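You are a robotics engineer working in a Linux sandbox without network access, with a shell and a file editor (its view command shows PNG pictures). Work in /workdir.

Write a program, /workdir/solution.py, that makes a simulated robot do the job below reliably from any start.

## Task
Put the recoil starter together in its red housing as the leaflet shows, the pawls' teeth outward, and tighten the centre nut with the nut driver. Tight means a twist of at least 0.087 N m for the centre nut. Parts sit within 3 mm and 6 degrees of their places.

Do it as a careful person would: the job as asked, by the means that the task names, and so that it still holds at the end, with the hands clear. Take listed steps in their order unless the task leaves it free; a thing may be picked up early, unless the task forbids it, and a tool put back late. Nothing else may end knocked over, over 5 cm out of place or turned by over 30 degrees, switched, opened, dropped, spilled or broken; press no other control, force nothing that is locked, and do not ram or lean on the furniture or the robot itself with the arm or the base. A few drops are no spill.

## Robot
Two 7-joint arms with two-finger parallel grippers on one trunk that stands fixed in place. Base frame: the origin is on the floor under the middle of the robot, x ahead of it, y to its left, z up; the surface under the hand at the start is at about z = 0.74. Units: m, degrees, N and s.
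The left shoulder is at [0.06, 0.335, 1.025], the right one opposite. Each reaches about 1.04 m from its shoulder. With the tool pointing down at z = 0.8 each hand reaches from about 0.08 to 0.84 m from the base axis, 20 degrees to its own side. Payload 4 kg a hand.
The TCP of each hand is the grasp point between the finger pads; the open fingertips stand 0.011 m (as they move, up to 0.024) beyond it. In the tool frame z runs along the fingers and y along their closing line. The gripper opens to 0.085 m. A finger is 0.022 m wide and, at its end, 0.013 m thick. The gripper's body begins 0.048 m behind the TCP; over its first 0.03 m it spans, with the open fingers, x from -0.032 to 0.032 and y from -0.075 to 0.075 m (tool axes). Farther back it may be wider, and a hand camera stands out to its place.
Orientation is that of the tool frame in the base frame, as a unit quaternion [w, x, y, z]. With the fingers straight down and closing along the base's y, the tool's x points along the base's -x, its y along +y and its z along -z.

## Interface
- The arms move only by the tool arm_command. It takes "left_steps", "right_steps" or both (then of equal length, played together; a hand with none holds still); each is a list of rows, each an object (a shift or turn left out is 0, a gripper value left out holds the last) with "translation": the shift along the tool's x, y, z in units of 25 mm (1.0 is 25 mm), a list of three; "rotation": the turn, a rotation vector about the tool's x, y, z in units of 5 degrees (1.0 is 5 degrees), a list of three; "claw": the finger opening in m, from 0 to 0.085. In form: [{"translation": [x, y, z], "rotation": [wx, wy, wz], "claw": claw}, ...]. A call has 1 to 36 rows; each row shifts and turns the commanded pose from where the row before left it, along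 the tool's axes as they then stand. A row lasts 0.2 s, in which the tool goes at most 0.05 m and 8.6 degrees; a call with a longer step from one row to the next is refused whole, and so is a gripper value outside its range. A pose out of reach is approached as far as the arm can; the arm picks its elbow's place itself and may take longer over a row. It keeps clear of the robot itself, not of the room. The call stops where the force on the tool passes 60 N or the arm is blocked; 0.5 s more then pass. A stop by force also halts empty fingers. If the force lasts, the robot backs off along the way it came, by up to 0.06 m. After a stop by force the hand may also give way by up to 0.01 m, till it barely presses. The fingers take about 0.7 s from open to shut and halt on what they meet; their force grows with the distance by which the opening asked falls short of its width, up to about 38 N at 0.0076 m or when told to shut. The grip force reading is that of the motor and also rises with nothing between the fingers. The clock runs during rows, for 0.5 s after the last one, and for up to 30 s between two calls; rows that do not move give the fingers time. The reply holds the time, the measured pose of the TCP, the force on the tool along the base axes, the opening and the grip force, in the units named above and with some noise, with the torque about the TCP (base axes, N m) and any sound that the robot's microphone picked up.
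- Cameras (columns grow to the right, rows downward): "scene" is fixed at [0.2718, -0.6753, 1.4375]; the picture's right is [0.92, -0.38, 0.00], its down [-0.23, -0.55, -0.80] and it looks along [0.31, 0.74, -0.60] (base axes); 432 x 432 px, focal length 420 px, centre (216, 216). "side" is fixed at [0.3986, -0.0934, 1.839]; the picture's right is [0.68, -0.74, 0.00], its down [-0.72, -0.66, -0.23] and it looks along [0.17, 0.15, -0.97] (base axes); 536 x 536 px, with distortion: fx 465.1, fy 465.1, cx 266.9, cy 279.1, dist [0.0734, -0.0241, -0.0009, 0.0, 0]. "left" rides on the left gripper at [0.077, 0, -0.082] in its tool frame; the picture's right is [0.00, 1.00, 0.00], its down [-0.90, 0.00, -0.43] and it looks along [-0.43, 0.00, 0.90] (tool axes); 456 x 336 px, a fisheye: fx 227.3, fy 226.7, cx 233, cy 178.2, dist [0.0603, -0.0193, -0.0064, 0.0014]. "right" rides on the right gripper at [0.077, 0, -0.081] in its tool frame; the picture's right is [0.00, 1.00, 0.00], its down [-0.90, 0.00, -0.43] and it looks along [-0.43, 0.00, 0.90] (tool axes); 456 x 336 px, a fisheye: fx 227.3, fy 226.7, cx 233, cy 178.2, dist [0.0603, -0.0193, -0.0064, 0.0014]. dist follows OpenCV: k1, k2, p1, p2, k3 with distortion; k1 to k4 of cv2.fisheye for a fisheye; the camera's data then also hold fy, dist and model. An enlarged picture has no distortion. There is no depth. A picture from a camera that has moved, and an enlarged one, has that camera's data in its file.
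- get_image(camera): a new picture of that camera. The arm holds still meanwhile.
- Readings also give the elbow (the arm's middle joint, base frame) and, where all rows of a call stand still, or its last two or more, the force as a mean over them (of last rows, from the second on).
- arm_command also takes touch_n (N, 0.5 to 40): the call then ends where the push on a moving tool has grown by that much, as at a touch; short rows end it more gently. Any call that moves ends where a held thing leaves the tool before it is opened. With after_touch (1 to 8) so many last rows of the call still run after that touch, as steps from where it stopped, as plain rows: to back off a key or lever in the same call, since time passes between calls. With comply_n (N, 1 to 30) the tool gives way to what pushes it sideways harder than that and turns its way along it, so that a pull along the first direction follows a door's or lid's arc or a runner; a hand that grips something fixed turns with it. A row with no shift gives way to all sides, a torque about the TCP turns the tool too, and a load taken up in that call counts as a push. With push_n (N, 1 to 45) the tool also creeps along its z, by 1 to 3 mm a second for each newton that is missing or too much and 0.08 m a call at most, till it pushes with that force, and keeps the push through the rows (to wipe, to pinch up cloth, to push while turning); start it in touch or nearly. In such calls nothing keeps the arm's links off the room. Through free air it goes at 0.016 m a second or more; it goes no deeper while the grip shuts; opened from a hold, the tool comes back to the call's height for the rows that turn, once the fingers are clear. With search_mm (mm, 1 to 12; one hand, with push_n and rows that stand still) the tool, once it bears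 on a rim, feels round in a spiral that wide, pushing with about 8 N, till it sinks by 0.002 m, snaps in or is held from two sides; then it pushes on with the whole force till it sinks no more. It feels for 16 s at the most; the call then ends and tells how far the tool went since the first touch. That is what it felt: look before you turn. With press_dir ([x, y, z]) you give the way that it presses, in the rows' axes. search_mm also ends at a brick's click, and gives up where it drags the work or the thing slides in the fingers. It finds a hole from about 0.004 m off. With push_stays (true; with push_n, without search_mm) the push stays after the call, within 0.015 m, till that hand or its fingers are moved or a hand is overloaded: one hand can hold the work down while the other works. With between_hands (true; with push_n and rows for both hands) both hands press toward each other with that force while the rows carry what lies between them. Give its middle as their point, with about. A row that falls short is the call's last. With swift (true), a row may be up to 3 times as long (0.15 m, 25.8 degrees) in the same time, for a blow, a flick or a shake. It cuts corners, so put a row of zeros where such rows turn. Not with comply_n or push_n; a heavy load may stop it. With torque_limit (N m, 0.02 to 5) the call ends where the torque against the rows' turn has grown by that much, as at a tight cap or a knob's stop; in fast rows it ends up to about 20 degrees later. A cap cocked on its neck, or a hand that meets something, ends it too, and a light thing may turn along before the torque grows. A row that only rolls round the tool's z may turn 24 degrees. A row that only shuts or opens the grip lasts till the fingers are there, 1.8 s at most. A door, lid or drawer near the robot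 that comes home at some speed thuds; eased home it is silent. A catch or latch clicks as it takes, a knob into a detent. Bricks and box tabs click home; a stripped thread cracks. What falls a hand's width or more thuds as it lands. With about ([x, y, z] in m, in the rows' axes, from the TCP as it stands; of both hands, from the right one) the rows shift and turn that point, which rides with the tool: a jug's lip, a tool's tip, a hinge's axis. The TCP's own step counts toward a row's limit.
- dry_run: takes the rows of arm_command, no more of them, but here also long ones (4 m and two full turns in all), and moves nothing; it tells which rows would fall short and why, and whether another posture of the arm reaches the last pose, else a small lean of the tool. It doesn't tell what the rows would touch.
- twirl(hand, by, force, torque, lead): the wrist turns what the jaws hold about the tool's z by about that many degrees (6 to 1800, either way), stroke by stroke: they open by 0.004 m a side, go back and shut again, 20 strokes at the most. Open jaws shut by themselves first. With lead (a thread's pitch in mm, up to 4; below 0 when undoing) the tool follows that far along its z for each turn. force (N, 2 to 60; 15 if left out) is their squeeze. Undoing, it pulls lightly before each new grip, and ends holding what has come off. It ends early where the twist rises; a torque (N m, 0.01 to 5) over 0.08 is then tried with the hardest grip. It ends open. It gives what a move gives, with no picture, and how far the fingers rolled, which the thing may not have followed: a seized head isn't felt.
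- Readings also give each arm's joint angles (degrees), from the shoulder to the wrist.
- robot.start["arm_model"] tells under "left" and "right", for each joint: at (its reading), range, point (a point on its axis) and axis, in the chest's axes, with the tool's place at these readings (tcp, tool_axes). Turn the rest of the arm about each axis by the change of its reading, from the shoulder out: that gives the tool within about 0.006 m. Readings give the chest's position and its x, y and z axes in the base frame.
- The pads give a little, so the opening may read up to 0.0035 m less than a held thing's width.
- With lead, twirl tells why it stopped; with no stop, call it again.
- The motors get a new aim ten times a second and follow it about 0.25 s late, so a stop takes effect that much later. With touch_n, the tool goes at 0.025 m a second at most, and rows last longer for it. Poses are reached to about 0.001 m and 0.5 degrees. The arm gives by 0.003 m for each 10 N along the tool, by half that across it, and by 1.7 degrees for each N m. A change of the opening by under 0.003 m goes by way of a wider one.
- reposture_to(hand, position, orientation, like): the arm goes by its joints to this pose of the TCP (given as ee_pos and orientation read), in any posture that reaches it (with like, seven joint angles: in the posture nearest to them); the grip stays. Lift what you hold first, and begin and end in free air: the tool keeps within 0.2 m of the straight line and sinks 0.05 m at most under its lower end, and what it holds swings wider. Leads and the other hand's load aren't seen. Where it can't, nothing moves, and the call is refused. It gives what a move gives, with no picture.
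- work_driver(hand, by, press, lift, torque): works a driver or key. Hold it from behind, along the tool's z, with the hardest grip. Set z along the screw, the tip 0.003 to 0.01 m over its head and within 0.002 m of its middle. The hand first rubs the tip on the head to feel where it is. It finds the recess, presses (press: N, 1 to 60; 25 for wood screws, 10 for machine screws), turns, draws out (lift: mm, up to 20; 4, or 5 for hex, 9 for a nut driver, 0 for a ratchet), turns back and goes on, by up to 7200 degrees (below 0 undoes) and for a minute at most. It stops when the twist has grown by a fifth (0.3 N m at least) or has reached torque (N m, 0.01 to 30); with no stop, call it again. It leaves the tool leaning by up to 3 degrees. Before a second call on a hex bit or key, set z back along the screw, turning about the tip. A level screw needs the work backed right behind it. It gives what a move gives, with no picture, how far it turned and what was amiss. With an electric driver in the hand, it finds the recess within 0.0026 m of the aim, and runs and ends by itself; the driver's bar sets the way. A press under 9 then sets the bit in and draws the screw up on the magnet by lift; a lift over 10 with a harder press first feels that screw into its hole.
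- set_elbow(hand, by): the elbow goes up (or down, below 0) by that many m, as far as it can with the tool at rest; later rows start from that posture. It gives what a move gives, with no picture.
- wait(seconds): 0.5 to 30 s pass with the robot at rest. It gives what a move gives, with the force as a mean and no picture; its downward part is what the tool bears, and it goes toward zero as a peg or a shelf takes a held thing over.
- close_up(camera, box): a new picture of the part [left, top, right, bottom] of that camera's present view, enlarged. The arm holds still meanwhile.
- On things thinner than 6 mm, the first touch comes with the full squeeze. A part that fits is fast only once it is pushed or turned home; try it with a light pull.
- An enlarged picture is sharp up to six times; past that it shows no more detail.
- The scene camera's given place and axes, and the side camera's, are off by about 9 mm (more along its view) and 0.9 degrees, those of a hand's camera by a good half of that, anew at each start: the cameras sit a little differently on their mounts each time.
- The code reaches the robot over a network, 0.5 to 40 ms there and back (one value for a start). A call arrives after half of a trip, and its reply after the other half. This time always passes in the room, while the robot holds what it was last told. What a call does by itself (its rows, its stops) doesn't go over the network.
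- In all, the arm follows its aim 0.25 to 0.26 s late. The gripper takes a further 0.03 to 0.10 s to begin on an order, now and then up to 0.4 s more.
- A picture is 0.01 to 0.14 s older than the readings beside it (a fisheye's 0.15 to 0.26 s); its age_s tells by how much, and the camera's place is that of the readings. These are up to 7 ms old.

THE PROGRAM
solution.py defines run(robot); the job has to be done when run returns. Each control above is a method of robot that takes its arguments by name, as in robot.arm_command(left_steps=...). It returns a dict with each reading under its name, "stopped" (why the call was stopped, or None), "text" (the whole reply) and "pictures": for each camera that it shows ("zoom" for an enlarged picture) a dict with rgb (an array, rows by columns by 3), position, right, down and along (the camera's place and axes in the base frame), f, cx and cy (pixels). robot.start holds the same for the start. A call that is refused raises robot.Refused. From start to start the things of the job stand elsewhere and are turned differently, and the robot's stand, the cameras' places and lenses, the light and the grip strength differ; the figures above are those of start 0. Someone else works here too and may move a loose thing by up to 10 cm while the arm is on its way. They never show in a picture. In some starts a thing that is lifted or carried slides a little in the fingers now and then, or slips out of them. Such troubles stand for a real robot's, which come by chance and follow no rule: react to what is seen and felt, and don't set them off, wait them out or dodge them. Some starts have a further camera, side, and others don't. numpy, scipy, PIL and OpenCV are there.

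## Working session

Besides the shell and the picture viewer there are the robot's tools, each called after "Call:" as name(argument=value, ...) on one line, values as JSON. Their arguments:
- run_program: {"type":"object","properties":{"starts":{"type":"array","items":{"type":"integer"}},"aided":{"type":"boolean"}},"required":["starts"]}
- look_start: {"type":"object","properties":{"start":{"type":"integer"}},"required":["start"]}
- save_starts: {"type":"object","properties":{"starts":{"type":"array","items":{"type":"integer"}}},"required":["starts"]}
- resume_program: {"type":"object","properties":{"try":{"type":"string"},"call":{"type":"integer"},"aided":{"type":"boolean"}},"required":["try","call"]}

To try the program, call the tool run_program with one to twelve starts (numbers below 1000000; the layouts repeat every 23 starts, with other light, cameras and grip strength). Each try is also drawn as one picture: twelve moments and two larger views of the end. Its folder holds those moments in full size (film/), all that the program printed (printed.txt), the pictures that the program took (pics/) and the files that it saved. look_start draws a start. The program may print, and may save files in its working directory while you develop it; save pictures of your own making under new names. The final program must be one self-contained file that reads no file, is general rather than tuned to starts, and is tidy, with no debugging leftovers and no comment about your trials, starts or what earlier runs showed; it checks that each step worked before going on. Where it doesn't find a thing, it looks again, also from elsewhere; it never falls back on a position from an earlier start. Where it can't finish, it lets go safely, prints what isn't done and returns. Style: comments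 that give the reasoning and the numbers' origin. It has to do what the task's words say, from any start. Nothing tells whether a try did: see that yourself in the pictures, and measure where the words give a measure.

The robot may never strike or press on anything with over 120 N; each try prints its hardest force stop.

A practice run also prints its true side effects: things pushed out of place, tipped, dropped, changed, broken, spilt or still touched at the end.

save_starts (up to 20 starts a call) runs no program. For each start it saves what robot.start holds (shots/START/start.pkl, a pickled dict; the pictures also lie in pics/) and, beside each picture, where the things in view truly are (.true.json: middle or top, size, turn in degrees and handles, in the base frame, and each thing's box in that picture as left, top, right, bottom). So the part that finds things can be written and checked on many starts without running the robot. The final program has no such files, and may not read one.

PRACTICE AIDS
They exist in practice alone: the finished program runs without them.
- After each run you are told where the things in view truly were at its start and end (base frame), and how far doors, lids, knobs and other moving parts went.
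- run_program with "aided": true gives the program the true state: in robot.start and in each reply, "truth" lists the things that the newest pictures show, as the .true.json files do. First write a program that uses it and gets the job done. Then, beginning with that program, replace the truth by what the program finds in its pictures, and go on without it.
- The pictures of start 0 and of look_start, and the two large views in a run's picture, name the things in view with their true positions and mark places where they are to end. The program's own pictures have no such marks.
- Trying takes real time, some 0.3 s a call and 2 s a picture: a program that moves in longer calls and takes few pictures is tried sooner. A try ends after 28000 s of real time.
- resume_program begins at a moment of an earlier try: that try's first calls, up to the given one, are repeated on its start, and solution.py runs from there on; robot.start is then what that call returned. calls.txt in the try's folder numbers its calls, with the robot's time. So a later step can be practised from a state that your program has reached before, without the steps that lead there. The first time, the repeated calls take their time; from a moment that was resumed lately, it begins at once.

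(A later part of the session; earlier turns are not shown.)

```bash
cd /workdir && cat src/c_view.py src/d_hand.py
```

```text
# ------------------------------------------------------------------------------------------------ vision

class View:
    """A picture with its lens and the camera's pose (x right, y down, z along the view)."""

    def __init__(self, picture, pose):
        self.rgb = np.asarray(picture['rgb'])[..., :3]
        self.focal = np.array([picture['f'], picture.get('fy', picture['f'])], float)
        self.principal = np.array([picture['cx'], picture['cy']], float)
        self.fisheye = picture['dist'] if picture.get('model') == 'fisheye' else None
        self.pose, self.eye = pose, pose[:3, 3]
        self.fields = {}

    def _bend(self, theta):
        return theta * (1 + sum(k * theta ** (2 * i + 2) for i, k in enumerate(self.fisheye)))

    def project(self, P):
        v = (np.asarray(P) - self.eye) @ self.pose[:3, :3]
        if self.fisheye is None:
            return self.principal + self.focal * v[..., :2] / np.maximum(v[..., 2:], 1e-3)
        rho = np.linalg.norm(v[..., :2], axis=-1, keepdims=True) + 1e-12
        return self.principal + self.focal * v[..., :2] / rho * self._bend(np.arctan2(rho, v[..., 2:]))

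    def ray(self, uv):
        v = (np.asarray(uv, float) - self.principal) / self.focal
        if self.fisheye is not None:
            rho = np.linalg.norm(v, axis=-1, keepdims=True) + 1e-12
            theta = np.linspace(0, 1.4, 200)
            v = v / rho * np.tan(np.interp(rho, self._bend(theta), theta))
        return unit(np.concatenate([v, np.ones_like(v[..., :1])], -1) @ self.pose[:3, :3].T)

    def on_level(self, uv, z):
        ray = self.ray(uv)
        return self.eye + ray * (z - self.eye[2]) / np.minimum(ray[..., 2:], -0.05)

    def inside(self, uv, margin=2):
        return ((uv >= margin) & (uv < np.array(self.rgb.shape[1::-1]) - 1 - margin)).all(-1)

    def scale(self, point):
        """Pixels per metre at a point."""
        return self.focal[0] / max(np.dot(point - self.eye, self.pose[:3, 2]), 0.02)

    def plan(self, centre, half, pixel):
        """The picture as it falls on the level square round a point, and each pixel's place there."""
        g = np.arange(-half, half, pixel)
        P = np.dstack([*np.meshgrid(centre[0] + g, centre[1] + g), np.full((len(g), len(g)), centre[2])])
        smooth = cv2.GaussianBlur(self.rgb, (0, 0), 0.4 * pixel * self.scale(centre))
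        return lookup(smooth, self.project(P)), P

    def tones(self):
        return tones(self.rgb, 0.8)

    def field(self, blur):
        blur = round(max(blur, 0.8) * 4) / 4
        if blur not in self.fields:
            self.fields[blur] = edge_field(self.rgb, blur)
        return self.fields[blur]

    def edges(self, shape, T, blockers=()):
        """A shape's visible edge points, with their pixels and their normals in the picture."""
        P, D = shape.seen(T, self.eye, blockers)
        uv = self.project(P)
        along = self.project(P + 0.1 * MM * D) - uv
        return P, uv, unit(np.c_[along[:, 1], -along[:, 0]])


LYING = [2 * MM, 2 * MM, 0.02 * MM, 0.03, 0.03, 5]        # the slack of a thing that lies on a known level
FAINT_EDGE = 0.02       # the table's brush marks and the cameras' grain stay below this step per blur radius


def lookup(image, uv):
    uv = np.asarray(uv, np.float32)
    return cv2.remap(image, uv[..., 0], uv[..., 1], cv2.INTER_LINEAR)


def tones(rgb, blur):
    """The smoothed picture on a logarithmic scale, on which an edge's step hardly depends on the light."""
    return cv2.GaussianBlur(np.log(rgb.astype(np.float32) + 25), (0, 0), blur)


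def edge_field(rgb, blur):
    """Edge directions as doubled-angle vectors: about 1 long on a clear edge and 0 on a plain surface."""
    smooth = tones(rgb, 0.8 * blur)
    gx, gy = (cv2.Sobel(smooth, cv2.CV_32F, i, 1 - i, scale=blur / 8) for i in (1, 0))
    xx, xy, yy = (cv2.GaussianBlur((a * b).mean(2), (0, 0), 0.6 * blur) for a, b in ((gx, gx), (gx, gy), (gy, gy)))
    return np.dstack([xx - yy, 2 * xy]) / (xx + yy + FAINT_EDGE ** 2)[..., None]


def doubled(normals):
    return np.c_[normals[:, 0] ** 2 - normals[:, 1] ** 2, 2 * normals[:, 0] * normals[:, 1]]


def agreement(shape, T, views, blockers=(), tolerance=0.3 * MM):
    """How well the pictures' edges follow a shape's: 0 for chance, 1 for a clear edge all along."""
    scores = []
    for view in views:
        _, uv, normals = view.edges(shape, T, blockers)
        keep = view.inside(uv)
        if keep.sum() < 8:
            scores.append(0.0)
            continue
        field = view.field(tolerance * view.scale(shape.centre(T)))
        scores.append((lookup(field, uv[None, keep])[0] * doubled(normals[keep])).sum(1).mean())
    return float(np.mean(scores))


def novelty(shape, T, view, known, tolerance):
    """Like agreement, but it does not count edges that run along known ones (their pixels and normals)."""
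    _, uv, normals = view.edges(shape, T)
    scale = view.scale(shape.centre(T))
    scores = (lookup(view.field(tolerance * scale), uv[None])[0] * doubled(normals)).sum(1)
    near = (np.abs(known[0] - uv.mean(0)) < 1.5 * shape.radius * scale).all(1)
    apart, across = (uv[:, None] - known[0][near]) / scale, known[1][near]
    explained = ((np.abs((apart * across).sum(2)) < tolerance + 0.8 * MM) & (np.abs(normals @ across.T) > 0.8)
                 & (np.linalg.norm(apart, axis=2) < tolerance + 2.5 * MM)).any(1)
    return float((scores * view.inside(uv) * np.where(explained, 0.25, 1)).mean())


# What sets the small parts off from table, wood and housing: orange, bright metal, blue and black.
TINTS = {PAWL: lambda r, g, b: 2 * np.minimum(r - g, g - b), NUT: lambda r, g, b: b,
         STEEL_WASHER: lambda r, g, b: 0.5 * b, BLUE_WASHER: lambda r, g, b: 0.5 * (b - r),
         SPRING: lambda r, g, b: -0.4 * r}


def standout(shape, T, view):
    """A bonus of up to 0.3 for a part that has more of its own tint than anything round it."""
    if shape not in TINTS:
        return 0.0
    centre = shape.centre(T)
    uv = view.project(centre)
    body = view.project(apply(T, shape.skin)) - uv
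    around = regular((shape.radius + 2.5 * MM) * view.scale(centre), 24)
    inner, outer = (np.percentile(TINTS[shape](*lookup(view.tones, uv + spots[None])[0].T), 92)
                    for spots in (np.vstack([0.45 * body, 0.85 * body]), around))
    return float(np.clip(inner - outer, -0.3, 0.3))


def search(shape, poses, view, reach, tolerance, blockers=()):
    """Slides the edges of each pose over the picture, level and up to reach to every side.

    Returns a map of the agreement for each pose, and the shift that each cell of the maps stands for."""
    outlines = [view.edges(shape, T, blockers) for T in poses]
    points = np.vstack([P for P, _, _ in outlines] + [poses[0][:3, 3]])
    height = np.median(points[:, 2])
    centre = view.on_level(view.project(points.mean(0)), height)
    pixel = tolerance / 1.5
    spots = [(view.on_level(uv, height) - centre)[:, :2] / pixel for _, uv, _ in outlines]
    size, n = int(np.abs(np.vstack(spots)).max(initial=0)) + 2, round(reach / pixel)
    image, places = view.plan(centre, (size + n + 0.25) * pixel, pixel)
    field = edge_field(image, 1.5) * view.inside(view.project(places), 2 + 3 * tolerance * view.scale(centre))[..., None]
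    maps, field = [], cv2.split(field.astype(np.float32))
    for (_, uv, normals), spot in zip(outlines, spots):
        along = (view.on_level(uv + normals[:, ::-1] * (1, -1), height) - centre)[:, :2] / pixel - spot
        template = np.zeros((2 * size + 1, 2 * size + 1, 2), np.float32)
        u, v = np.round(spot + size).astype(int).T
        np.add.at(template, (v, u), -doubled(unit(along)) / max(len(uv), 20))
        maps.append(sum(cv2.matchTemplate(f, t, cv2.TM_CCORR) for f, t in zip(field, cv2.split(template))))
    return np.array(maps), places[size:-size, size:-size] - centre


def fit(shape, T, views, slack, reach=1.5 * MM, blockers=(), axes=np.eye(3)):
    """Refines a pose until the shape's edges lie on the pictures' edges.

    slack tells how far the pose may be off along (metres) and about (degrees) each of the axes."""
    stiffness = 1 / np.r_[slack[:3], np.radians(slack[3:])] ** 2
    moved = np.zeros(6)
    images = [tones(view.rgb, max(0.8, 0.15 * MM * view.scale(shape.centre(T)))) for view in views]
    for width in np.geomspace(reach, 0.35 * MM, 7):
        centre = shape.centre(T)
        rows, misses, weights = [], [], []
        for view, image in zip(views, images):
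            P, uv, normals = view.edges(shape, T, blockers)
            keep = view.inside(uv, 4)
            if keep.sum() < 4:
                continue
            P, uv, normals = P[keep], uv[keep], normals[keep]
            span = max(width * view.scale(centre), 1.5)
            offsets = np.arange(-round(4 * span) - 2, round(4 * span) + 3) / 2
            across = uv[:, None] + offsets[:, None] * normals[:, None]
            sideways = 1.5 * normals[:, None, ::-1] * (1, -1)
            profile = sum(lookup(image, across + k * sideways) for k in (-1, 0, 1)) / 3
            step = np.linalg.norm(profile[:, 4:] - profile[:, :-4], axis=2)
            offsets = offsets[2:-2]
            # Of the steps along each normal, the clear and near one is taken.
            crest = (step >= np.roll(step, 1, 1)) & (step >= np.roll(step, -1, 1))
            merit = crest * step / (step + 0.15) * np.exp(-0.5 * (offsets / span) ** 2)
            pick = merit[:, 1:-1].argmax(1) + 1
            left, top, right = (step[np.arange(len(P)), pick + k] for k in (-1, 0, 1))
            found = offsets[pick] + np.clip(0.25 * (right - left) / np.maximum(2 * top - left - right, 1e-6), -.25, .25)
            slope = np.stack([((view.project(P + MM * a) - uv) * normals).sum(1) / MM for a in np.eye(3)], 1)
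            size = np.linalg.norm(slope, axis=1)
            rows.append(np.c_[slope @ axes, np.cross(P - centre, slope) @ axes] / size[:, None])
            misses.append(found / size)
            weights.append(merit.any(1) * top / (top + 0.08))
        if not rows:
            break
        J, miss, weight = np.vstack(rows), np.concatenate(misses), np.concatenate(weights)
        change = np.zeros(6)
        for _ in range(4):      # an edge is taken to be good to 0.5 mm, as neighbouring points err together
            w = weight / (1 + ((miss - J @ change) / (0.6 * width)) ** 2) / (0.5 * MM) ** 2
            change = np.linalg.solve((J.T * w) @ J + np.diag(stiffness), (J.T * w) @ miss - stiffness * moved)
        moved += change
        T = shifted(turned(T, Rotation.from_rotvec(axes @ change[3:]).as_matrix(), centre), axes @ change[:3])
    return T


def best_fit(shape, starts, views, enough, slack, reach=1.5 * MM, blockers=(), axes=np.eye(3)):
    """Fits from one start after another, the likeliest first, till one agrees enough. Returns (agreement, pose)."""
    best = (-1.0, None)
    for start in starts:
        pose = fit(shape, start, views, slack, reach, blockers, axes)
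        score = agreement(shape, pose, views, blockers)
        if score > best[0] + 0.01:
            best = score, pose
        if score > enough:
            break
    return best


def refine(shape, T, views, reach, twist, blockers=()):
    """Refines the pose of a thing whose height is known, and which may be off by reach and by twist degrees."""
    step = math.degrees(1.5 * MM / shape.radius)
    poses = [turned(T, turn(Z, k * step), shape.centre(T)) for k in range(-int(twist / step), int(twist / step) + 1)]
    searches = [search(shape, poses, view, reach, 0.9 * MM, blockers) for view in views]
    shifts = searches[0][1]
    total = sum(maps for maps, _ in searches) - 0.05 * np.linalg.norm(shifts, axis=2) / reach
    k, i, j = np.unravel_index(total.argmax(), total.shape)
    return fit(shape, shifted(poses[k], shifts[i, j]), views, LYING, blockers=blockers)


def locate(shape, poses, views, reach, tolerance, tilt, blockers=()):
    """Finds which of some poses a thing has, and where, in pictures from two sides. Returns (agreement, pose) pairs.

    The poses may be off by reach to every side and tilted by some degrees; their height does not matter."""
    centres = np.array([shape.centre(T) for T in poses])
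    scores, spots = 0, []
    for view in views:
        maps, shifts = search(shape, poses, view, reach, tolerance, blockers)
        maps = (maps - 0.05 * np.linalg.norm(shifts, axis=2) / reach).reshape(len(poses), -1)      # of twins, the nearer
        scores = scores + maps.max(1)
        spots.append(view.project(centres + shifts.reshape(-1, 3)[maps.argmax(1)]))
    results = [(0.0, poses[0])]
    for i in np.argsort(-scores)[:5]:
        T = shifted(poses[i], triangulate(views, [uv[i] for uv in spots]) - centres[i])
        if abs(T[2, 3] - poses[i][2, 3]) < 70 * MM:
            T = fit(shape, T, views, [3 * MM] * 3 + [tilt, tilt, 10], 2.1 * tolerance, blockers)
            # A few edges would agree by chance, so most of the thing has to be in sight.
            shown, whole = (sum(len(shape.seen(T, view.eye, b)[0]) for view in views) for b in (blockers, ()))
            results.append((agreement(shape, T, views, blockers) * min(1.0, shown / (0.7 * whole)), T))
    return results


def triangulate(views, pixels):
    A, b = np.zeros((3, 3)), np.zeros(3)
    for view, uv in zip(views, pixels):
        ray = view.ray(uv)
        across = np.eye(3) - np.outer(ray, ray)
        A, b = A + across, b + across @ view.eye
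    return np.linalg.lstsq(A, b, rcond=None)[0]


def channels(rgb):
    return cv2.split(cv2.GaussianBlur(rgb.astype(np.float32), (0, 0), 0.8))


def is_red(rgb):
    r, g, b = channels(rgb)
    return (r - g > 0.28 * r + 4) & (b > g - 0.07 * r)


def is_warm(rgb):
    """Orange, also where glare has paled it to the colour of wood."""
    r, g, b = channels(rgb)
    return (r - b > 0.27 * r) & (r - g > 0.1 * r) & (g > b)


def blobs(mask):
    """The connected patches of a mask, largest first."""
    count, labels, stats, _ = cv2.connectedComponentsWithStats(mask.astype(np.uint8), connectivity=4)
    order = sorted(range(1, count), key=lambda i: -stats[i, cv2.CC_STAT_AREA])
    return [labels == i for i in order[:40] if stats[i, cv2.CC_STAT_AREA] > 8]


def pixels(mask):
    return np.argwhere(mask)[:, ::-1].astype(float)


# ------------------------------------------------------------------------------------------------- hands

WRIST_TO_TCP = 0.31
UPPER_ARM, FOREARM = 0.421, 0.314
ARM_REACH = 0.727       # shoulder to wrist, leaving the elbow bent by some 17 degrees
# A hand's roll counts from where its camera faces the shoulder and grows as the camera swings inward.
# The last joint ends near 0 and 350, so all work keeps to this range and never crosses its ends.
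ROLL_RANGE = (10, 325)
POSTURE = [0, 20, -30, 85, 10, 80, 140]      # joint angles with the elbow up and the wrist unwound
ROW_SHIFT, ROW_TURN = 0.04, 8.0
STILL_ROWS = 3          # a picture matches the readings only once the arm has stood for this long


class Link:
    """The robot and its latest readings."""

    def __init__(self, robot):
        self.robot, self.readings = robot, robot.start

    def call(self, control, **arguments):
        try:
            reply = getattr(self.robot, control)(**arguments)
        except self.robot.Refused as refusal:
            raise Trouble(f'{control} was refused: {refusal}') from None
        if 'left_ee_pos' in reply:
            self.readings = reply
        return reply


def camera_axes(picture):
    u, _, v = np.linalg.svd(np.array([picture['right'], picture['down'], picture['along']], float).T)
    return u @ v


def rows_between(poses):
    steps = [inv(a) @ b for a, b in zip(poses, poses[1:])]
    return [{'translation': (step[:3, 3] / 0.025).tolist(), 'rotation': (rotvec(step[:3, :3]) / 5).tolist()}
            for step in steps]


class Hand:
    def __init__(self, link, side):
        start = link.readings
        self.link, self.side, self.sign = link, side, 1 if side == 'left' else -1
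        self.shoulder = np.array(start['chest position']) + start['arm_model'][side]['point'][1]
        self.aim = self.pose                    # the commanded pose, from which the rows count
        self.grip = None                        # how it holds a part, while it does
        self.astray = False                     # whether the arm has run into a joint's end or the like
        self.lens = start['pictures'][side]
        axes = camera_axes(self.lens)
        self.camera_turn = self.aim[:3, :3].T @ axes
        # The camera's true pose, relative to the TCP and the reported camera axes. Calibration corrects it.
        self.mount = frame(p=axes.T @ (self.lens['position'] - self.aim[:3, 3]))

    @property
    def pose(self):
        w, x, y, z = self.link.readings[self.side + '_orientation']
        return frame(Rotation.from_quat([x, y, z, w]).as_matrix(), self.link.readings[self.side + '_ee_pos'])

    @property
    def opening(self):
        return self.link.readings[self.side + '_grip_width']

    @property
    def joints(self):
        return self.link.readings[self.side + '_joint angles']

    @property
    def is_flipped(self):
        """Whether the shoulder has swung over backward, as it can when the wrist passes close to it."""
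        return self.joints[1] < 0 and abs(self.joints[0]) > 90

    # ---- what the arm can do

    def outward(self, point):
        return unit((point - self.shoulder) * (1, 1, 0))

    def arm(self, T):
        """The line from the shoulder to the wrist."""
        return T[:3, 3] - WRIST_TO_TCP * T[:3, 2] - self.shoulder

    def bearing(self, T):
        return heading(self.arm(T))

    def roll(self, T):
        upright = swing(T[:3, 2], -Z) @ T[:3, :3]
        return (self.sign * (heading(-upright[:, 0]) - self.bearing(T)) + 15) % 360 - 15

    def orientation(self, point, roll, lean=0.0):
        """The tool's axes for working at a point, with the fingers leaning away from the shoulder."""
        out = self.outward(point)
        return turn(np.cross(out, Z), lean) @ turn(Z, heading(out) + self.sign * roll) @ DOWN

    def reaches(self, T):
        arm = self.arm(T)
        length = np.linalg.norm(arm)
        if not 0.3 < length < ARM_REACH or not ROLL_RANGE[0] <= self.roll(T) <= ROLL_RANGE[1]:
            return False
        dip = math.acos((FOREARM ** 2 + length ** 2 - UPPER_ARM ** 2) / (2 * FOREARM * length))
        forearm = turn(np.cross(Z, arm), 0.6 * math.degrees(dip)) @ arm      # the elbow is up and somewhat out
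        return angle(forearm, T[:3, 2]) < 108       # the wrist bends by 117 degrees at most

    # ---- moving

    def path(self, start, end, shift=ROW_SHIFT, turn_by=ROW_TURN):
        """Poses from start to end that roll the way round which the last joint allows."""
        yaws = [self.bearing(T) + self.sign * self.roll(T) for T in (start, end)]
        leans = [frame(swing(-Z, T[:3, 2]), T[:3, 3]) for T in (start, end)]
        turning = abs(yaws[1] - yaws[0]) + np.linalg.norm(rotvec(leans[0][:3, :3].T @ leans[1][:3, :3]))
        n = max(1, math.ceil(np.linalg.norm(end[:3, 3] - start[:3, 3]) / shift), math.ceil(turning / turn_by))
        return [blend(*leans, s) @ frame(turn(Z, yaws[0] + s * (yaws[1] - yaws[0])) @ DOWN)
                for s in np.arange(1, n + 1) / n]

    def rows(self, waypoints, shift=ROW_SHIFT, turn_by=ROW_TURN):
        poses = [self.aim]
        for waypoint in waypoints:
            if np.abs(waypoint - poses[-1]).max() > 1e-6 or waypoint is waypoints[-1]:
                poses += self.path(poses[-1], waypoint, shift, turn_by)
        return rows_between(poses)

    def command(self, rows, **options):
        return self.link.call('arm_command', **{self.side + '_steps': rows}, **options)

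    def follow(self, poses, **options):
        """Steps from pose to pose while in touch with the work. Returns why it stopped early, or None."""
        stopped = self.command(rows_between([self.pose, *poses]), **options)['stopped']
        self.aim = self.pose
        return stopped

    def move(self, *waypoints, opening=None, still=0, shift=ROW_SHIFT, touch=None, within=8 * MM):
        """Goes through the waypoints. With touch (N) it tells whether a touch ended the move early."""
        rows = self.rows(waypoints, shift) + [{} for _ in range(still)]
        if opening is not None:
            rows[0]['claw'] = float(np.clip(opening, 0, 0.085))
        for i in range(0, len(rows), 36):
            stopped = self.command(rows[i:i + 36], **({'touch_n': touch} if touch else {}))['stopped']
            if stopped:
                self.aim = self.pose
                if touch and 'as much as was asked' in stopped:
                    return True
                raise Trouble(f'the {self.side} hand {stopped}')
        miss = inv(waypoints[-1]) @ self.pose
        if np.linalg.norm(miss[:3, 3]) > within or np.linalg.norm(rotvec(miss[:3, :3])) > 5:
            log('short', self.link.readings['text'][:600], self.link.readings[self.side + '_joint angles'], waypoints[-1].round(3).tolist())
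            self.aim, self.astray = self.pose, True
            raise Trouble(f'the {self.side} hand fell short')
        # The readings scatter by 0.5 mm round the commanded pose; a part of the difference is real drift.
        self.aim = blend(waypoints[-1], self.pose, 0.3)
        return False

    def nudge(self, by, touch=None, shift=4 * MM):
        """A short straight move. Counted from the measured pose, it takes out the joints' backlash."""
        return self.move(shifted(self.aim, by), touch=touch, shift=shift)

    def unwind(self, T):
        """Goes to a pose in free air by the joints, and so into the usual posture."""
        x, y, z, w = Rotation.from_matrix(T[:3, :3]).as_quat().tolist()
        self.link.call('reposture_to', hand=self.side, position=T[:3, 3].tolist(), orientation=[w, x, y, z], like=POSTURE)
        self.aim, self.astray = self.pose, False

    def ease_wrist(self):
        """Rolls the last joint a third of the way back to the middle of its range."""
        roll = -self.sign * self.joints[6] / 3      # the arms are mirror images
        self.follow([self.pose @ frame(turn(Z, roll * k / 4)) for k in range(1, 5)])

    def set_opening(self, opening):
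        self.command([{'claw': float(np.clip(opening, 0, 0.085))}])

    # ---- looking

    def camera(self, T):
        return frame(T[:3, :3] @ self.camera_turn, T[:3, 3]) @ self.mount

    def viewpoint(self, point, distance, roll, aside=0.0, slant=18.0, lean=0):
        """A pose that shows a point slant degrees off the tool's axis, where the fingers don't cover it."""
        eye = self.camera(np.eye(4))[:3, 3]
        sight = unit(np.array([-math.tan(math.radians(slant)), math.tan(math.radians(aside)), 1]))
        for leaning, rolled in itertools.product(range(lean, 50, 3), (roll, roll + 10, roll + 20)):
            R = self.orientation(point, rolled, leaning)
            T = frame(R, point - R @ (eye + distance * sight))
            if self.reaches(T):
                return T
        return None

    def look(self, point, radius=None):
        """A picture from the hand's camera: all of it, or enlarged to some radius round a point."""
        if radius is None:
            picture = self.link.call('get_image', camera=self.side)['pictures'][self.side]
        else:
            wide = View(self.lens, self.camera(self.pose))
            size = np.array(wide.rgb.shape[1::-1])
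            half = wide.focal[0] * math.atan(radius / np.linalg.norm(point - wide.eye))
            half = float(np.clip(half, size[0] / 12, size[1] / 2))      # sharp up to six times
            middle = np.clip(wide.project(point), half, size - half)
            box = [round(v) for v in (*(middle - half), *(middle + half))]
            picture = self.link.call('close_up', camera=self.side, box=box)['pictures']['zoom']
        reported = frame(camera_axes(picture), self.pose[:3, 3])
        view = View(picture, reported @ self.mount)
        view.reported, view.target, view.radius = reported, point, radius
        return view


def slot_pixels(view, middle):
    """Where a view shows the middles of the housing's slots, their angles round the post, and its foot."""
    image, places = view.plan(middle, 0.1, 0.4 * MM)
    r, g, _ = channels(image)
    around = cv2.morphologyEx(r - g, cv2.MORPH_CLOSE, np.ones((23, 23), np.uint8))
    centres = []
    for blob in blobs((r - g < 0.5 * around) & (around > 12)):
        width, length = np.sqrt(12 * np.abs(np.linalg.eigvalsh(np.cov(places[blob][:, :2].T))))
        if 3.5 * MM < width < 7 * MM and 25 * MM < length < 31 * MM:        # a whole slot is 5 x 28 mm
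            centres.append(places[blob].mean(0))
    if len(centres) < 9:
        return None
    centres = np.array(centres)
    circle = least_squares(lambda c: np.linalg.norm(centres[:, :2] - c[:2], axis=1) - c[2],
                           [*middle[:2], SLOT_RADIUS], loss='soft_l1', f_scale=MM, x_scale=MM)
    centres = centres[np.abs(circle.fun) < 1.5 * MM]
    if len(centres) < 9 or abs(circle.x[2] - SLOT_RADIUS) > 6 * MM:
        return None
    spokes = centres[:, :2] - circle.x[:2]
    return view.project(centres), np.arctan2(spokes[:, 1], spokes[:, 0]), np.r_[circle.x[:2], middle[2]]


def calibrate(sightings):
    """Fits the hands' camera mounts and the slot circle to (hand, view, pixels, angles, foot) sightings.

    Returns the circle's middle, the heading of one slot, and the typical miss in pixels."""
    hands = list(dict.fromkeys(hand for hand, *_ in sightings))
    phase = np.angle(np.exp(18j * np.concatenate([s[3] for s in sightings])).mean()) / 18
    pitch = math.radians(20)

    def mount(hand, x):
        change = x[4 + 6 * hands.index(hand):][:6]
        return hand.mount @ frame(Rotation.from_rotvec(change[3:]).as_matrix(), change[:3])

    def misses(x):
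        result = []
        for hand, view, uv, angles, _ in sightings:
            a = np.round((angles - phase) / pitch) * pitch + x[3]
            view.pose = view.reported @ mount(hand, x)
            view.eye = view.pose[:3, 3]
            result.append(view.project(x[:3] + SLOT_RADIUS * np.c_[np.cos(a), np.sin(a), 0 * a]) - uv)
        return np.concatenate(result).ravel()

    start = np.r_[np.mean([s[4] for s in sightings], axis=0), phase, np.zeros(6 * len(hands))]
    best = least_squares(misses, start, loss='soft_l1', f_scale=0.3, x_scale=MM).x
    miss = np.median(np.abs(misses(best)))
    for hand in hands:
        hand.mount = mount(hand, best)
    return best[:3], math.degrees(best[3]), miss
```

```bash
cd /workdir && cat src/e_bench.py src/f_plan.py
```

```text
# ------------------------------------------------------------------------------------------------- bench

CLEAR = 0.55    # the agreement at which a part is believed even in an odd place or attitude
LEANING = 8     # degrees by which a part must be tilted to count as leaning on something
TABLE_FRONT, TABLE_SIDE = 0.16, 0.6     # how far the table's edges are from the post of the screwed-down housing


class Thing:
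    def __init__(self, shape, pose):
        self.shape, self.pose = shape, pose
        self.measured = False       # seen from close by, and not disturbed since
        self.seated = False

    @property
    def centre(self):
        return self.shape.centre(self.pose)

    @property
    def bottom(self):
        return self.shape.lowest(self.pose)

    @property
    def rest(self):
        return min(self.shape.rests, key=lambda rest: angle(self.pose[:3, :3] @ rest.down, -Z))

    @property
    def tilt(self):
        return angle(self.pose[:3, :3] @ self.rest.down, -Z)

    def skin(self):
        return apply(self.pose, self.shape.skin)

    def distance(self, P):
        return self.shape.distance(apply(inv(self.pose), P))


class Bench:
    """What is known of the table and the things on it."""

    def __init__(self, housing_pose):
        self.housing = Thing(HOUSING, housing_pose)
        self.table = housing_pose[2, 3]
        self.things = [self.housing]
        self.mishaps = []       # the tool's poses in grips that went wrong

    def on_post(self, height):
        return apply(self.housing.pose, Z * height * MM)

    def near(self, point, radius, ignore=None):
        return [thing for thing in self.things
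                if thing is not ignore and flat_distance(thing.centre, point) < radius + thing.shape.radius]

    def support(self, point, ignore=None):
        """The height of the topmost thing under a point, and that thing (None for the table)."""
        plumb = np.array([*point[:2], self.table]) + np.outer(np.arange(0.1, 0, -0.25 * MM), Z)
        tops = [(plumb[thing.distance(plumb) < 1e-6, 2].max(initial=0), thing) for thing in self.near(point, 0, ignore)]
        return max([(self.table, None), *tops], key=lambda top: top[0])

    def room(self, thing):
        """How far a thing is from touching a neighbour, as far as it comes near one; below 0 where they cut."""
        skin = thing.skin()
        return min((min(other.distance(skin).min(), thing.distance(other.skin()).min())
                    for other in self.near(thing.centre, thing.shape.radius, thing)), default=1.0)

    def is_clear(self, tool, boxes, gap, ignore=None):
        """Whether the gripper's boxes stay above everything, with a gap to every side."""
        corners = apply(tool, box_corners(boxes))
        lows = corners[:, 2].reshape(-1, 8).min(1)
        shifts = gap * np.array([X, -X, Y, -Y])[:, None]
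        for thing in self.near(tool[:3, 3], 0.2, ignore):
            skin = thing.skin()
            exposed = boxes[lows < skin[:, 2].max()]
            if len(exposed):
                skin = skin[(skin[:, 2] > lows.min()) & (np.abs(apply(inv(tool), skin)[:, :2]) < 0.12).all(1)]
                skin = skin[box_distance(apply(inv(tool), skin), exposed) < gap]
                if (thing.distance(corners + shifts).min() < 0
                        or (box_distance(apply(inv(tool), skin + shifts), exposed) < 0).any()):
                    return False
        return lows.min() > self.table

    def has_failed(self, tool):
        """Whether much the same grip has gone wrong twice."""
        changes = [inv(tool) @ other for other in self.mishaps]
        return sum(np.linalg.norm(T[:3, 3]) < 0.015 and min(abs(T[1, 1]), T[2, 2]) > 0.97 for T in changes) > 1

    def free_spots(self, thing):
        """Flat places on the table or the holder with room for a thing and for fingers all round it."""
        post = self.on_post(0)
        xs = np.arange(0.04 + thing.shape.radius - TABLE_FRONT, 0.2, 0.01)
        grid = post + np.array(list(itertools.product(xs, np.arange(0.15 - TABLE_SIDE, TABLE_SIDE - 0.15, 0.01), [0])))
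        edges = np.vstack([other.skin() for other in self.things if other is not thing])
        room = cKDTree(edges[:, :2]).query(grid[:, :2])[0]
        for spot in grid[room > thing.shape.radius + 25 * MM]:
            floor, support = self.support(spot, thing)
            if support is None or support.shape is HOLDER:
                yield np.array([*spot[:2], floor])

    def blockers(self, point, ignore=None):
        """What may hide the edges of a part that lies at a point."""
        return [(thing.shape, thing.pose) for thing in self.near(point, 0.04, ignore)
                if thing.shape not in (HOLDER, LEAFLET)]

    def identify(self, shape, views, guess, reach, lost):
        """Looks for a part near a guess in a pair of close views. Returns (agreement, thing)."""
        blockers, floor = self.blockers(guess), self.support(guess)[0]

        def likeliest(leaning):
            tolerance = max(0.7 * MM, 0.05 * shape.radius * leaning)
            step = min(12, math.degrees(3.4 * tolerance / shape.radius))
            poses = [shape.resting(R, guess, floor) for R in shape.attitudes(step, leaning)]
            results = locate(shape, poses, views, reach, tolerance, 10 if leaning else 3, blockers)
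            return max(results, key=lambda result: result[0] * (shape.lowest(result[1]) > self.table - 4 * MM))

        score, T = likeliest(False)
        if 0.2 < score < 0.7 or self.room(Thing(shape, T)) < -2 * MM:      # it may lean on something
            other_score, other = likeliest(True)
            log('  leaning?', round(score, 2), round(other_score, 2), round(Thing(shape, other).tilt), shape.centre(other))
            propped = self.room(Thing(shape, other)) < 3 * MM
            if other_score > max(score + (0.04 if propped else 0.15), CLEAR):
                score, T = other_score, other
        if shape is CASSETTE:       # its outline is the same either way up
            up, down = sorted((T, turned(T, turn(T[:3, 0], 180), shape.centre(T))), key=lambda T: -T[2, 2])
            log('  coils', agreement(COILS, up, views, blockers))
            T = up if agreement(COILS, up, views, blockers) > 0.35 else down
        thing = self.settle(Thing(shape, T), views, blockers)
        # It neither sinks into the table or a neighbour, nor floats.
        sound = -4 * MM < min(thing.bottom - self.table, self.room(thing)) < 6 * MM
        return score * (sound and self.is_plausible(thing, lost and score > CLEAR)), thing

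    def settle(self, thing, views, blockers):
        """Two views give the height only to a millimetre or two, so a flat part takes it from what bears it."""
        shape, floor = thing.shape, self.support(thing.centre)[0]
        if thing.tilt < LEANING and abs(thing.bottom - floor) < 5 * MM:
            sight = np.mean([view.eye for view in views], axis=0) - thing.centre
            point = thing.centre + sight / sight[2] * (floor - thing.bottom)
            R = swing(thing.pose[:3, :3] @ thing.rest.down, -Z) @ thing.pose[:3, :3]
            flat = Thing(shape, fit(shape, shape.resting(R, point, floor), views, LYING, blockers=blockers))
            if (agreement(shape, flat.pose, views, blockers) > 0.8 * agreement(shape, thing.pose, views, blockers)
                    and self.room(flat) > -2 * MM):
                return flat
        return thing

    def land(self, shape, T, eye):
        """Slides a sighted pose along the line of sight till its middle is over something that can bear it."""
        centre = shape.centre(T)
        for height in self.table + np.arange(66, -1, -2) * MM:
            point = centre + (eye - centre) / (eye[2] - centre[2]) * (height - shape.lowest(T))
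            floor = self.support(point)[0]
            if floor > height - 1.5 * MM:
                return Thing(shape, shape.resting(T[:3, :3], point, min(floor, height + 2 * MM)))

    def is_plausible(self, thing, lost):
        """Rules out the leaflet's drawings, the housing's screws, and the hubs and holes of other parts.

        A lost part may have fallen anywhere, so it may also hang on the post or lie on something small."""
        shape, support = thing.shape, self.support(thing.centre)[1]
        if thing.centre[0] < self.on_post(0)[0] - TABLE_FRONT - 0.01:
            return False
        if shape is not PAWL and any(flat_distance(thing.centre, screw) < 3.5 * MM
                                     for screw in apply(self.housing.pose, SCREWS)):
            return False
        if support and (support.shape is LEAFLET or not lost and (support.shape is DRIVER or support.shape.radius < shape.radius)):
            return False
        return all(flat_distance(thing.centre, other.centre) > max(6 * MM, shape.radius / 2)
                   for other in self.things if other.shape is shape or not (lost or other.shape is HOLDER))

    def sightings(self, shape, views, count, lost):
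        """So many things of this shape that the views may show, the likeliest first."""
        found = []
        for _, T, view in sorted(self.spots(shape, views, lost), key=lambda spot: -spot[0])[:400]:
            thing = self.land(shape, T, view.eye)
            if (all(flat_distance(thing.centre, other.centre) > shape.radius for other in found)
                    and self.is_plausible(thing, lost) and (lost or self.room(thing) > -4 * MM)):
                found.append(thing)
                if len(found) == count:
                    break
        return found

    def spots(self, shape, views, leaning):
        tolerance = float(np.clip(0.06 * shape.radius, 0.8 * MM, 4 * MM))
        step = min(15, math.degrees(3 * tolerance / shape.radius))
        rotations = shape.attitudes(step)
        if leaning and shape.height < 0.6 * shape.radius:        # the flat discs look quite different then
            rotations += shape.attitudes(2 * step, leaning)
        around = np.round(regular(1.5 * min(shape.radius, 0.04) / tolerance, 32)).astype(int)
        for view in views:
            if shape is PAWL and is_warm(view.rgb).sum() < 50:
                continue
            known = [view.edges(thing.shape, thing.pose)[1:] for thing in self.things]
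            known = [np.vstack(part) for part in zip(*known)]
            poses = [shape.resting(R, view.target, self.table + 6 * MM) for R in rotations]
            maps, shifts = search(shape, poses, view, view.radius, tolerance)
            best = maps.max(0)
            peaks = np.argwhere((best >= cv2.dilate(best, np.ones((9, 9), np.uint8))) & (best > 0.3))
            for peak in sorted(peaks, key=lambda peak: -best[tuple(peak)])[:8 if shape.radius > 0.025 else 80]:
                k = maps[:, peak[0], peak[1]].argmax()
                T = shifted(poses[k], shifts[tuple(peak)])
                # Long straight edges fit a shape just as well a little farther on; a real part does not.
                beside = maps[k][tuple(np.clip(peak + around, 0, len(best) - 1).T)].max()
                if shape is not PAWL or is_warm(lookup(view.rgb, view.project(PAWL.centre(T))[None, None]))[0, 0]:
                    yield novelty(shape, T, view, known, tolerance) + standout(shape, T, view) - 0.4 * max(beside, 0), T, view

    def confirm(self, thing, tiles):
        """Enters a large thing if the tiles round it bear it out. The nearly square holder is tried all four ways."""
        shape, tiles = thing.shape, [view for view in tiles if flat_distance(view.target, thing.centre) < 0.22]
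        yaws = (0, 90, 180, 270) if shape is HOLDER else (0,)
        poses = [refine(shape, turned(thing.pose, turn(Z, yaw), thing.centre), tiles, 20 * MM, 5) for yaw in yaws if tiles]
        scores = [agreement(shape, pose, tiles) * len(tiles) for pose in poses]
        log('confirm', shape.name, np.round(scores, 2))
        if max(scores, default=0) < 0.7:
            return None
        thing.pose = poses[int(np.argmax(scores))]
        self.things.append(thing)
        return thing

    def add_leaflet(self, views):
        """Finds the leaflet, which stands behind the housing and faces the robot, by its lower edge."""
        if any(thing.shape is LEAFLET for thing in self.things):
            return
        foot = self.on_post(0) + 0.3 * X
        poses = [frame(turn(Z, yaw) @ turn(Y, -LEAFLET_SLOPE), foot) for yaw in range(-30, 31, 2)]
        searches = [search(LEAFLET, poses, view, 0.2, 4 * MM) for view in views]
        total = sum(maps for maps, _ in searches)
        k, i, j = np.unravel_index(total.argmax(), total.shape)
        if total[k, i, j] > 1:      # it shows in three or four views, with about 0.7 in each
            self.things.append(Thing(LEAFLET, shifted(poses[k], searches[0][1][i, j])))


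# ---------------------------------------------------------------------------------------------- planning

TRAVEL_HEIGHT = (STUD_TOP + 15) * MM    # above the table, for the lowest point of a hand and its load
RELEASE_PLAY = 2.5 * MM                 # how far each finger opens to let go
# The pads' ends ride up over an edge unless they pass it by some 3 mm. The steel washer is thinner than that,
# so where it lies flat only the pads' corners get hold of it, with the hand tilted far over.
FULL_BITE, SKIM_TILT = 3.7 * MM, 56


class Grip:
    """A way for a hand to take a thing, and to let it go elsewhere."""

    def __init__(self, hand, thing, width, tool, hold, drop, play, down=-Z):
        self.hand, self.thing, self.width = hand, thing, width
        self.down = down        # the thing's own direction that is to point down as it is let go
        self.tool = tool        # the tool's pose as it takes the thing
        self.hold = hold        # the thing's pose in the tool frame
        self.drop = drop        # how far the thing falls when it is let go, because the hand can go no lower
        self.play = play        # between the thing and each open finger
        self.goal = None        # where the thing is to end
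        self.fitting = False    # whether that is its seat

    @property
    def skims(self):
        return self.thing.shape is STEEL_WASHER and angle(self.tool[:3, 2], -Z) > SKIM_TILT - 1

    def holds(self):
        return self.hand.opening > max(self.width - 5 * MM, 1.5 * MM)


def can_work(bench, hand, tool):
    """Whether a hand reaches a pose and the travelling height above it."""
    above = shifted(tool, Z * (bench.table + TRAVEL_HEIGHT + 35 * MM - tool[2, 3]))
    return hand.reaches(tool) and hand.reaches(above)


def placings(bench, thing, pinch, down, sunk, tilts, leans):
    """Where the pads can sit on a thing: (cost, tool, hold, drop), with the cost roughly in millimetres.

    The thing is to be set down with its own direction down pointing down, sunk into a pocket by so much.
    The tool tilts about its closing line and leans across it."""
    axis = thing.pose[:3, :3] @ pinch.axis
    if abs(axis[2]) > (0.65 if thing.tilt > LEANING else 0.3) or pinch.ledge and down[2] > -0.9:
        return
    closing, own_middle = unit(axis * (1, 1, 0)), pinch.patch.mean(0)
    middle = apply(thing.pose, own_middle)
    beside = max(bench.support(middle + k * closing * (pinch.width / 2 + 4 * MM), thing)[0] for k in (1, -1))
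    floor = min(beside, thing.bottom)
    # The hand follows the slope of a leaning part. Else the pads square the part up as they close.
    slope = swing(closing, axis) if thing.tilt > LEANING else np.eye(3)
    gap = min(0.8 * MM, 0.12 * thing.shape.height)      # under the fingertips; thin parts leave less to spare
    pads = box_corners(gripper_boxes(pinch.width, 4 * MM)[[0, 1, 4, 5]])
    tip = tip_length(pinch.width)
    if thing.shape is STEEL_WASHER and middle[2] - beside < 2.5 * MM:
        for sign, way in itertools.product((1, -1), (1, -1)):
            R = turn(Z, heading(sign * closing) - 90) @ DOWN @ turn(Y, way * SKIM_TILT)
            tool = frame(R, np.array([*middle[:2], beside + 0.8 * MM]) - R @ (-way * 11 * MM, 0, tip))
            yield 20.0, tool, inv(tool) @ thing.pose, 0.0
        return
    # The patch's middle lies u along the pads' width and v behind their ends.
    u, v = np.meshgrid(np.arange(-8, 9, 2) * MM, np.arange(-2, 12, 0.2) * MM, indexing='ij')
    spots = np.dstack([u, 0 * u, tip - v])
    for sign, tilt in itertools.product((1, -1), tilts):
        square = turn(Z, heading(sign * closing) - 90) @ DOWN @ turn(Y, tilt)
        held = square.T @ swing(axis, closing) @ thing.pose[:3, :3]       # the pads square the thing up
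        up = -held @ down
        if angle(up, -Z) > (62 if thing.shape.radius > 0.025 else 56):      # else the wrist's housing meets the table
            continue
        patch = (pinch.patch - own_middle) @ held.T
        inside, behind = 11 * MM - np.abs(u[..., None] + patch[:, 0]), v[..., None] - patch[:, 2]
        bite = np.clip(np.minimum(inside / (2 * MM), behind / FULL_BITE), 0, 1).mean(2)
        underside = ((thing.shape.skin - own_middle) @ held.T @ up).min() + spots @ up
        drop = np.maximum(0, underside + max(sunk, pinch.ledge) + gap - (pads @ up).min())
        cost = (10 * (1 - bite) + (1.2 * drop + 0.25 * np.abs(u) + 0.05 * v) / MM
                + 0.05 * abs(tilt) + 0.002 * (tilt ** 2 + angle(up, -Z) ** 2) + 0.1 * angle(closing, axis))
        for lean in leans:
            R = turn(np.cross(closing, Z), lean) @ slope @ square
            allowed = ((middle[2] + (pads @ R[2]).min() - spots @ R[2] > floor + gap) & (bite > 0.1)
                       & (drop <= (0 if pinch.ledge else 4 * MM)))
            costs = np.where(allowed, cost + 0.4 * abs(lean), np.inf)
            for i, j in enumerate(costs.argmin(1)):
                if allowed[i, j]:
                    yield (costs[i, j], frame(R, middle - R @ spots[i, j]),
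                           frame(held, spots[i, j] - held @ own_middle), drop[i, j])


def grips(bench, hands, thing, ways, *manner):
    """The grips for some (pinch, down) ways in which a hand touches nothing else, the best first."""
    options = []
    for pinch, down in ways:
        for cost, tool, hold, drop in placings(bench, thing, pinch, down, *manner):
            for rank, hand in enumerate(hands):
                if np.linalg.norm(hand.arm(tool)) < ARM_REACH:
                    handicap = cost + rank + 0.005 * abs(hand.roll(tool) - 60)
                    options += [(handicap + extra, Grip(hand, thing, pinch.width, tool, hold, drop, play, down))
                                for extra, play in ((0, 4 * MM), (3, 2 * MM))]
    for _, grip in sorted(options, key=lambda option: option[0])[:4000]:
        if (can_work(bench, grip.hand, grip.tool) and not bench.has_failed(grip.tool)
                and box_distance(apply(grip.hold, thing.shape.skin), gripper_boxes(grip.width + 2 * MM)).min() > 0
                and bench.is_clear(grip.tool, gripper_boxes(grip.width, grip.play), 0.75 * grip.play, thing)):
            yield grip


def choose_goal(bench, grip, goals, lifts, twist=0):
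    """Gives a grip the goal that needs the least lift, and a roll nearest to twist. Tells whether there is one."""
    hand, boxes = grip.hand, gripper_boxes(grip.width, RELEASE_PLAY)
    tools = [tool for tool in (goal @ inv(grip.hold) for goal in goals) if can_work(bench, hand, tool)]
    tools.sort(key=lambda tool: abs(abs(hand.roll(tool) - hand.roll(grip.tool)) - twist))
    for lift, tool in itertools.product(lifts, tools):
        if bench.is_clear(shifted(tool, Z * (grip.drop + lift)), boxes, 1.5 * MM, grip.thing):
            grip.goal, grip.drop = tool @ grip.hold, grip.drop + lift
            return True
    return False


def plan_fitting(bench, hands, thing, goals):
    """A grip that brings an upright part to one of its seats, or None."""
    shape = thing.shape
    tilts = [0] if shape in (NUT, PAWL) else [0, 8, -8, 16, -16, 24, -24]
    # The stud meets the palm before the two lowest parts are home, so they slide the last bit down the post.
    lifts = np.arange(18 if shape in (CASSETTE, BLUE_WASHER) else 1) * MM
    ways = [(pinch, -Z) for pinch in shape.pinches if not pinch.rough]
    options = grips(bench, hands, thing, ways, POCKET_DEPTH * MM * (shape is PAWL), tilts, [0])
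    for grip in itertools.islice(options, 300):
        # The nut is set on with the wrist in the middle of its range, so that it can be turned at once.
        suited = [T for T in goals if shape is not NUT or abs(grip.hand.roll(T @ inv(grip.hold)) - 170) < 20]
        if choose_goal(bench, grip, suited, lifts):
            grip.fitting = True
            return grip
    return None


def choose_spot(bench, hands, grip, spots, twist, lifts=(0.0,)):
    """Gives a grip a goal on a free spot, from where one of the hands can later fit the thing."""
    thing = grip.thing

    def strain(hand, point):        # with the fingers straight down, a hand reaches 0.70 from its shoulder
        return max(0.0, flat_distance(hand.shoulder, point) - 0.67)

    def awkwardness(spot):
        fitting = min(strain(hand, spot) + 3 * strain(hand, bench.on_post(0)) for hand in hands)
        return flat_distance(spot, thing.centre) + 20 * (fitting + strain(grip.hand, spot))

    for spot in sorted(spots, key=awkwardness)[:40:8]:
        goals = [thing.shape.resting(turn(Z, yaw) @ swing(grip.down, -Z), spot, spot[2]) for yaw in range(0, 360, 20)]
        if choose_goal(bench, grip, goals, lifts, twist):
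            return True
    return False


def plan_move(bench, hands, thing, flip):
    """A grip that sets a thing down on a free spot, as it lies or turned onto its next side; or None."""
    rest = thing.rest
    ways = [(pinch, rest.down) for pinch in thing.shape.pinches]
    if flip:        # it is turned about the fingers' closing line
        whole = angle(rest.down, rest.onto)
        ways = [(pinch, turn(axis, whole - rest.short) @ rest.down) for pinch, _ in ways for axis in (pinch.axis, -pinch.axis)
                if angle(turn(axis, whole) @ rest.down, rest.onto) < 10]
    spots = list(bench.free_spots(thing))
    tilts = range(-56, 57, 7 if flip else 14)
    for grip in itertools.islice(grips(bench, hands, thing, ways, 0, tilts, [0, 6, -6, 12, -12]), 60):
        if choose_spot(bench, hands, grip, spots, 0 if flip else 40):       # its yaw may have been the hindrance
            return grip
    return None


def plan_drag(bench, hands, thing):
    """For a thing that leaves the fingers no room: how the shut fingertips can bear on it and slide it clear.

    Returns (hand, tool, shift), or None."""
    skin, boxes = thing.skin(), gripper_boxes(0)
    walls = np.vstack([other.skin() for other in bench.things if other is not thing])
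    walls = cKDTree(walls[walls[:, 2] > thing.bottom + 2 * MM, :2])

    def room(shift):
        return min(walls.query((skin + shift)[:, :2])[0].min(), 0.03)       # more than that is of no use

    def is_open(shift):
        rim = thing.centre + shift + np.c_[regular(0.7 * thing.shape.radius, 6), np.zeros(6)]
        return (all(abs(bench.support(point, thing)[0] - thing.bottom) < 2 * MM for point in rim)
                and all(room(s * shift) > min(room(0), 2 * MM) - 0.5 * MM for s in np.linspace(0, 1, 12)))

    shifts = [length * MM * turn(Z, a) @ X for length in (15, 25, 35) for a in range(0, 360, 20)]
    shifts = sorted(filter(is_open, shifts), key=lambda shift: 0.2 * np.linalg.norm(shift) - room(shift))
    crown = skin[skin[:, 2] > skin[:, 2].max() - MM].mean(0)
    offsets = sorted(itertools.product(range(-9, 10, 3), (-4, 0, 4), [0]), key=np.linalg.norm)
    for shift, lean, offset, hand, roll in itertools.product(shifts[:4], (0, 14), offsets, hands, range(30, 210, 15)):
        tool = frame(hand.orientation(crown, roll, lean), crown) @ frame(p=np.array(offset) * MM - tip_length(0) * Z)
        tool = shifted(tool, -Z * box_distance(apply(inv(tool), skin), boxes).min())        # till it just touches
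        if all(can_work(bench, hand, T) and bench.is_clear(T, boxes, 2 * MM, thing)
               for T in (shifted(tool, s * shift) for s in (0, 0.5, 1))):
            return hand, tool, shift
    return None
```

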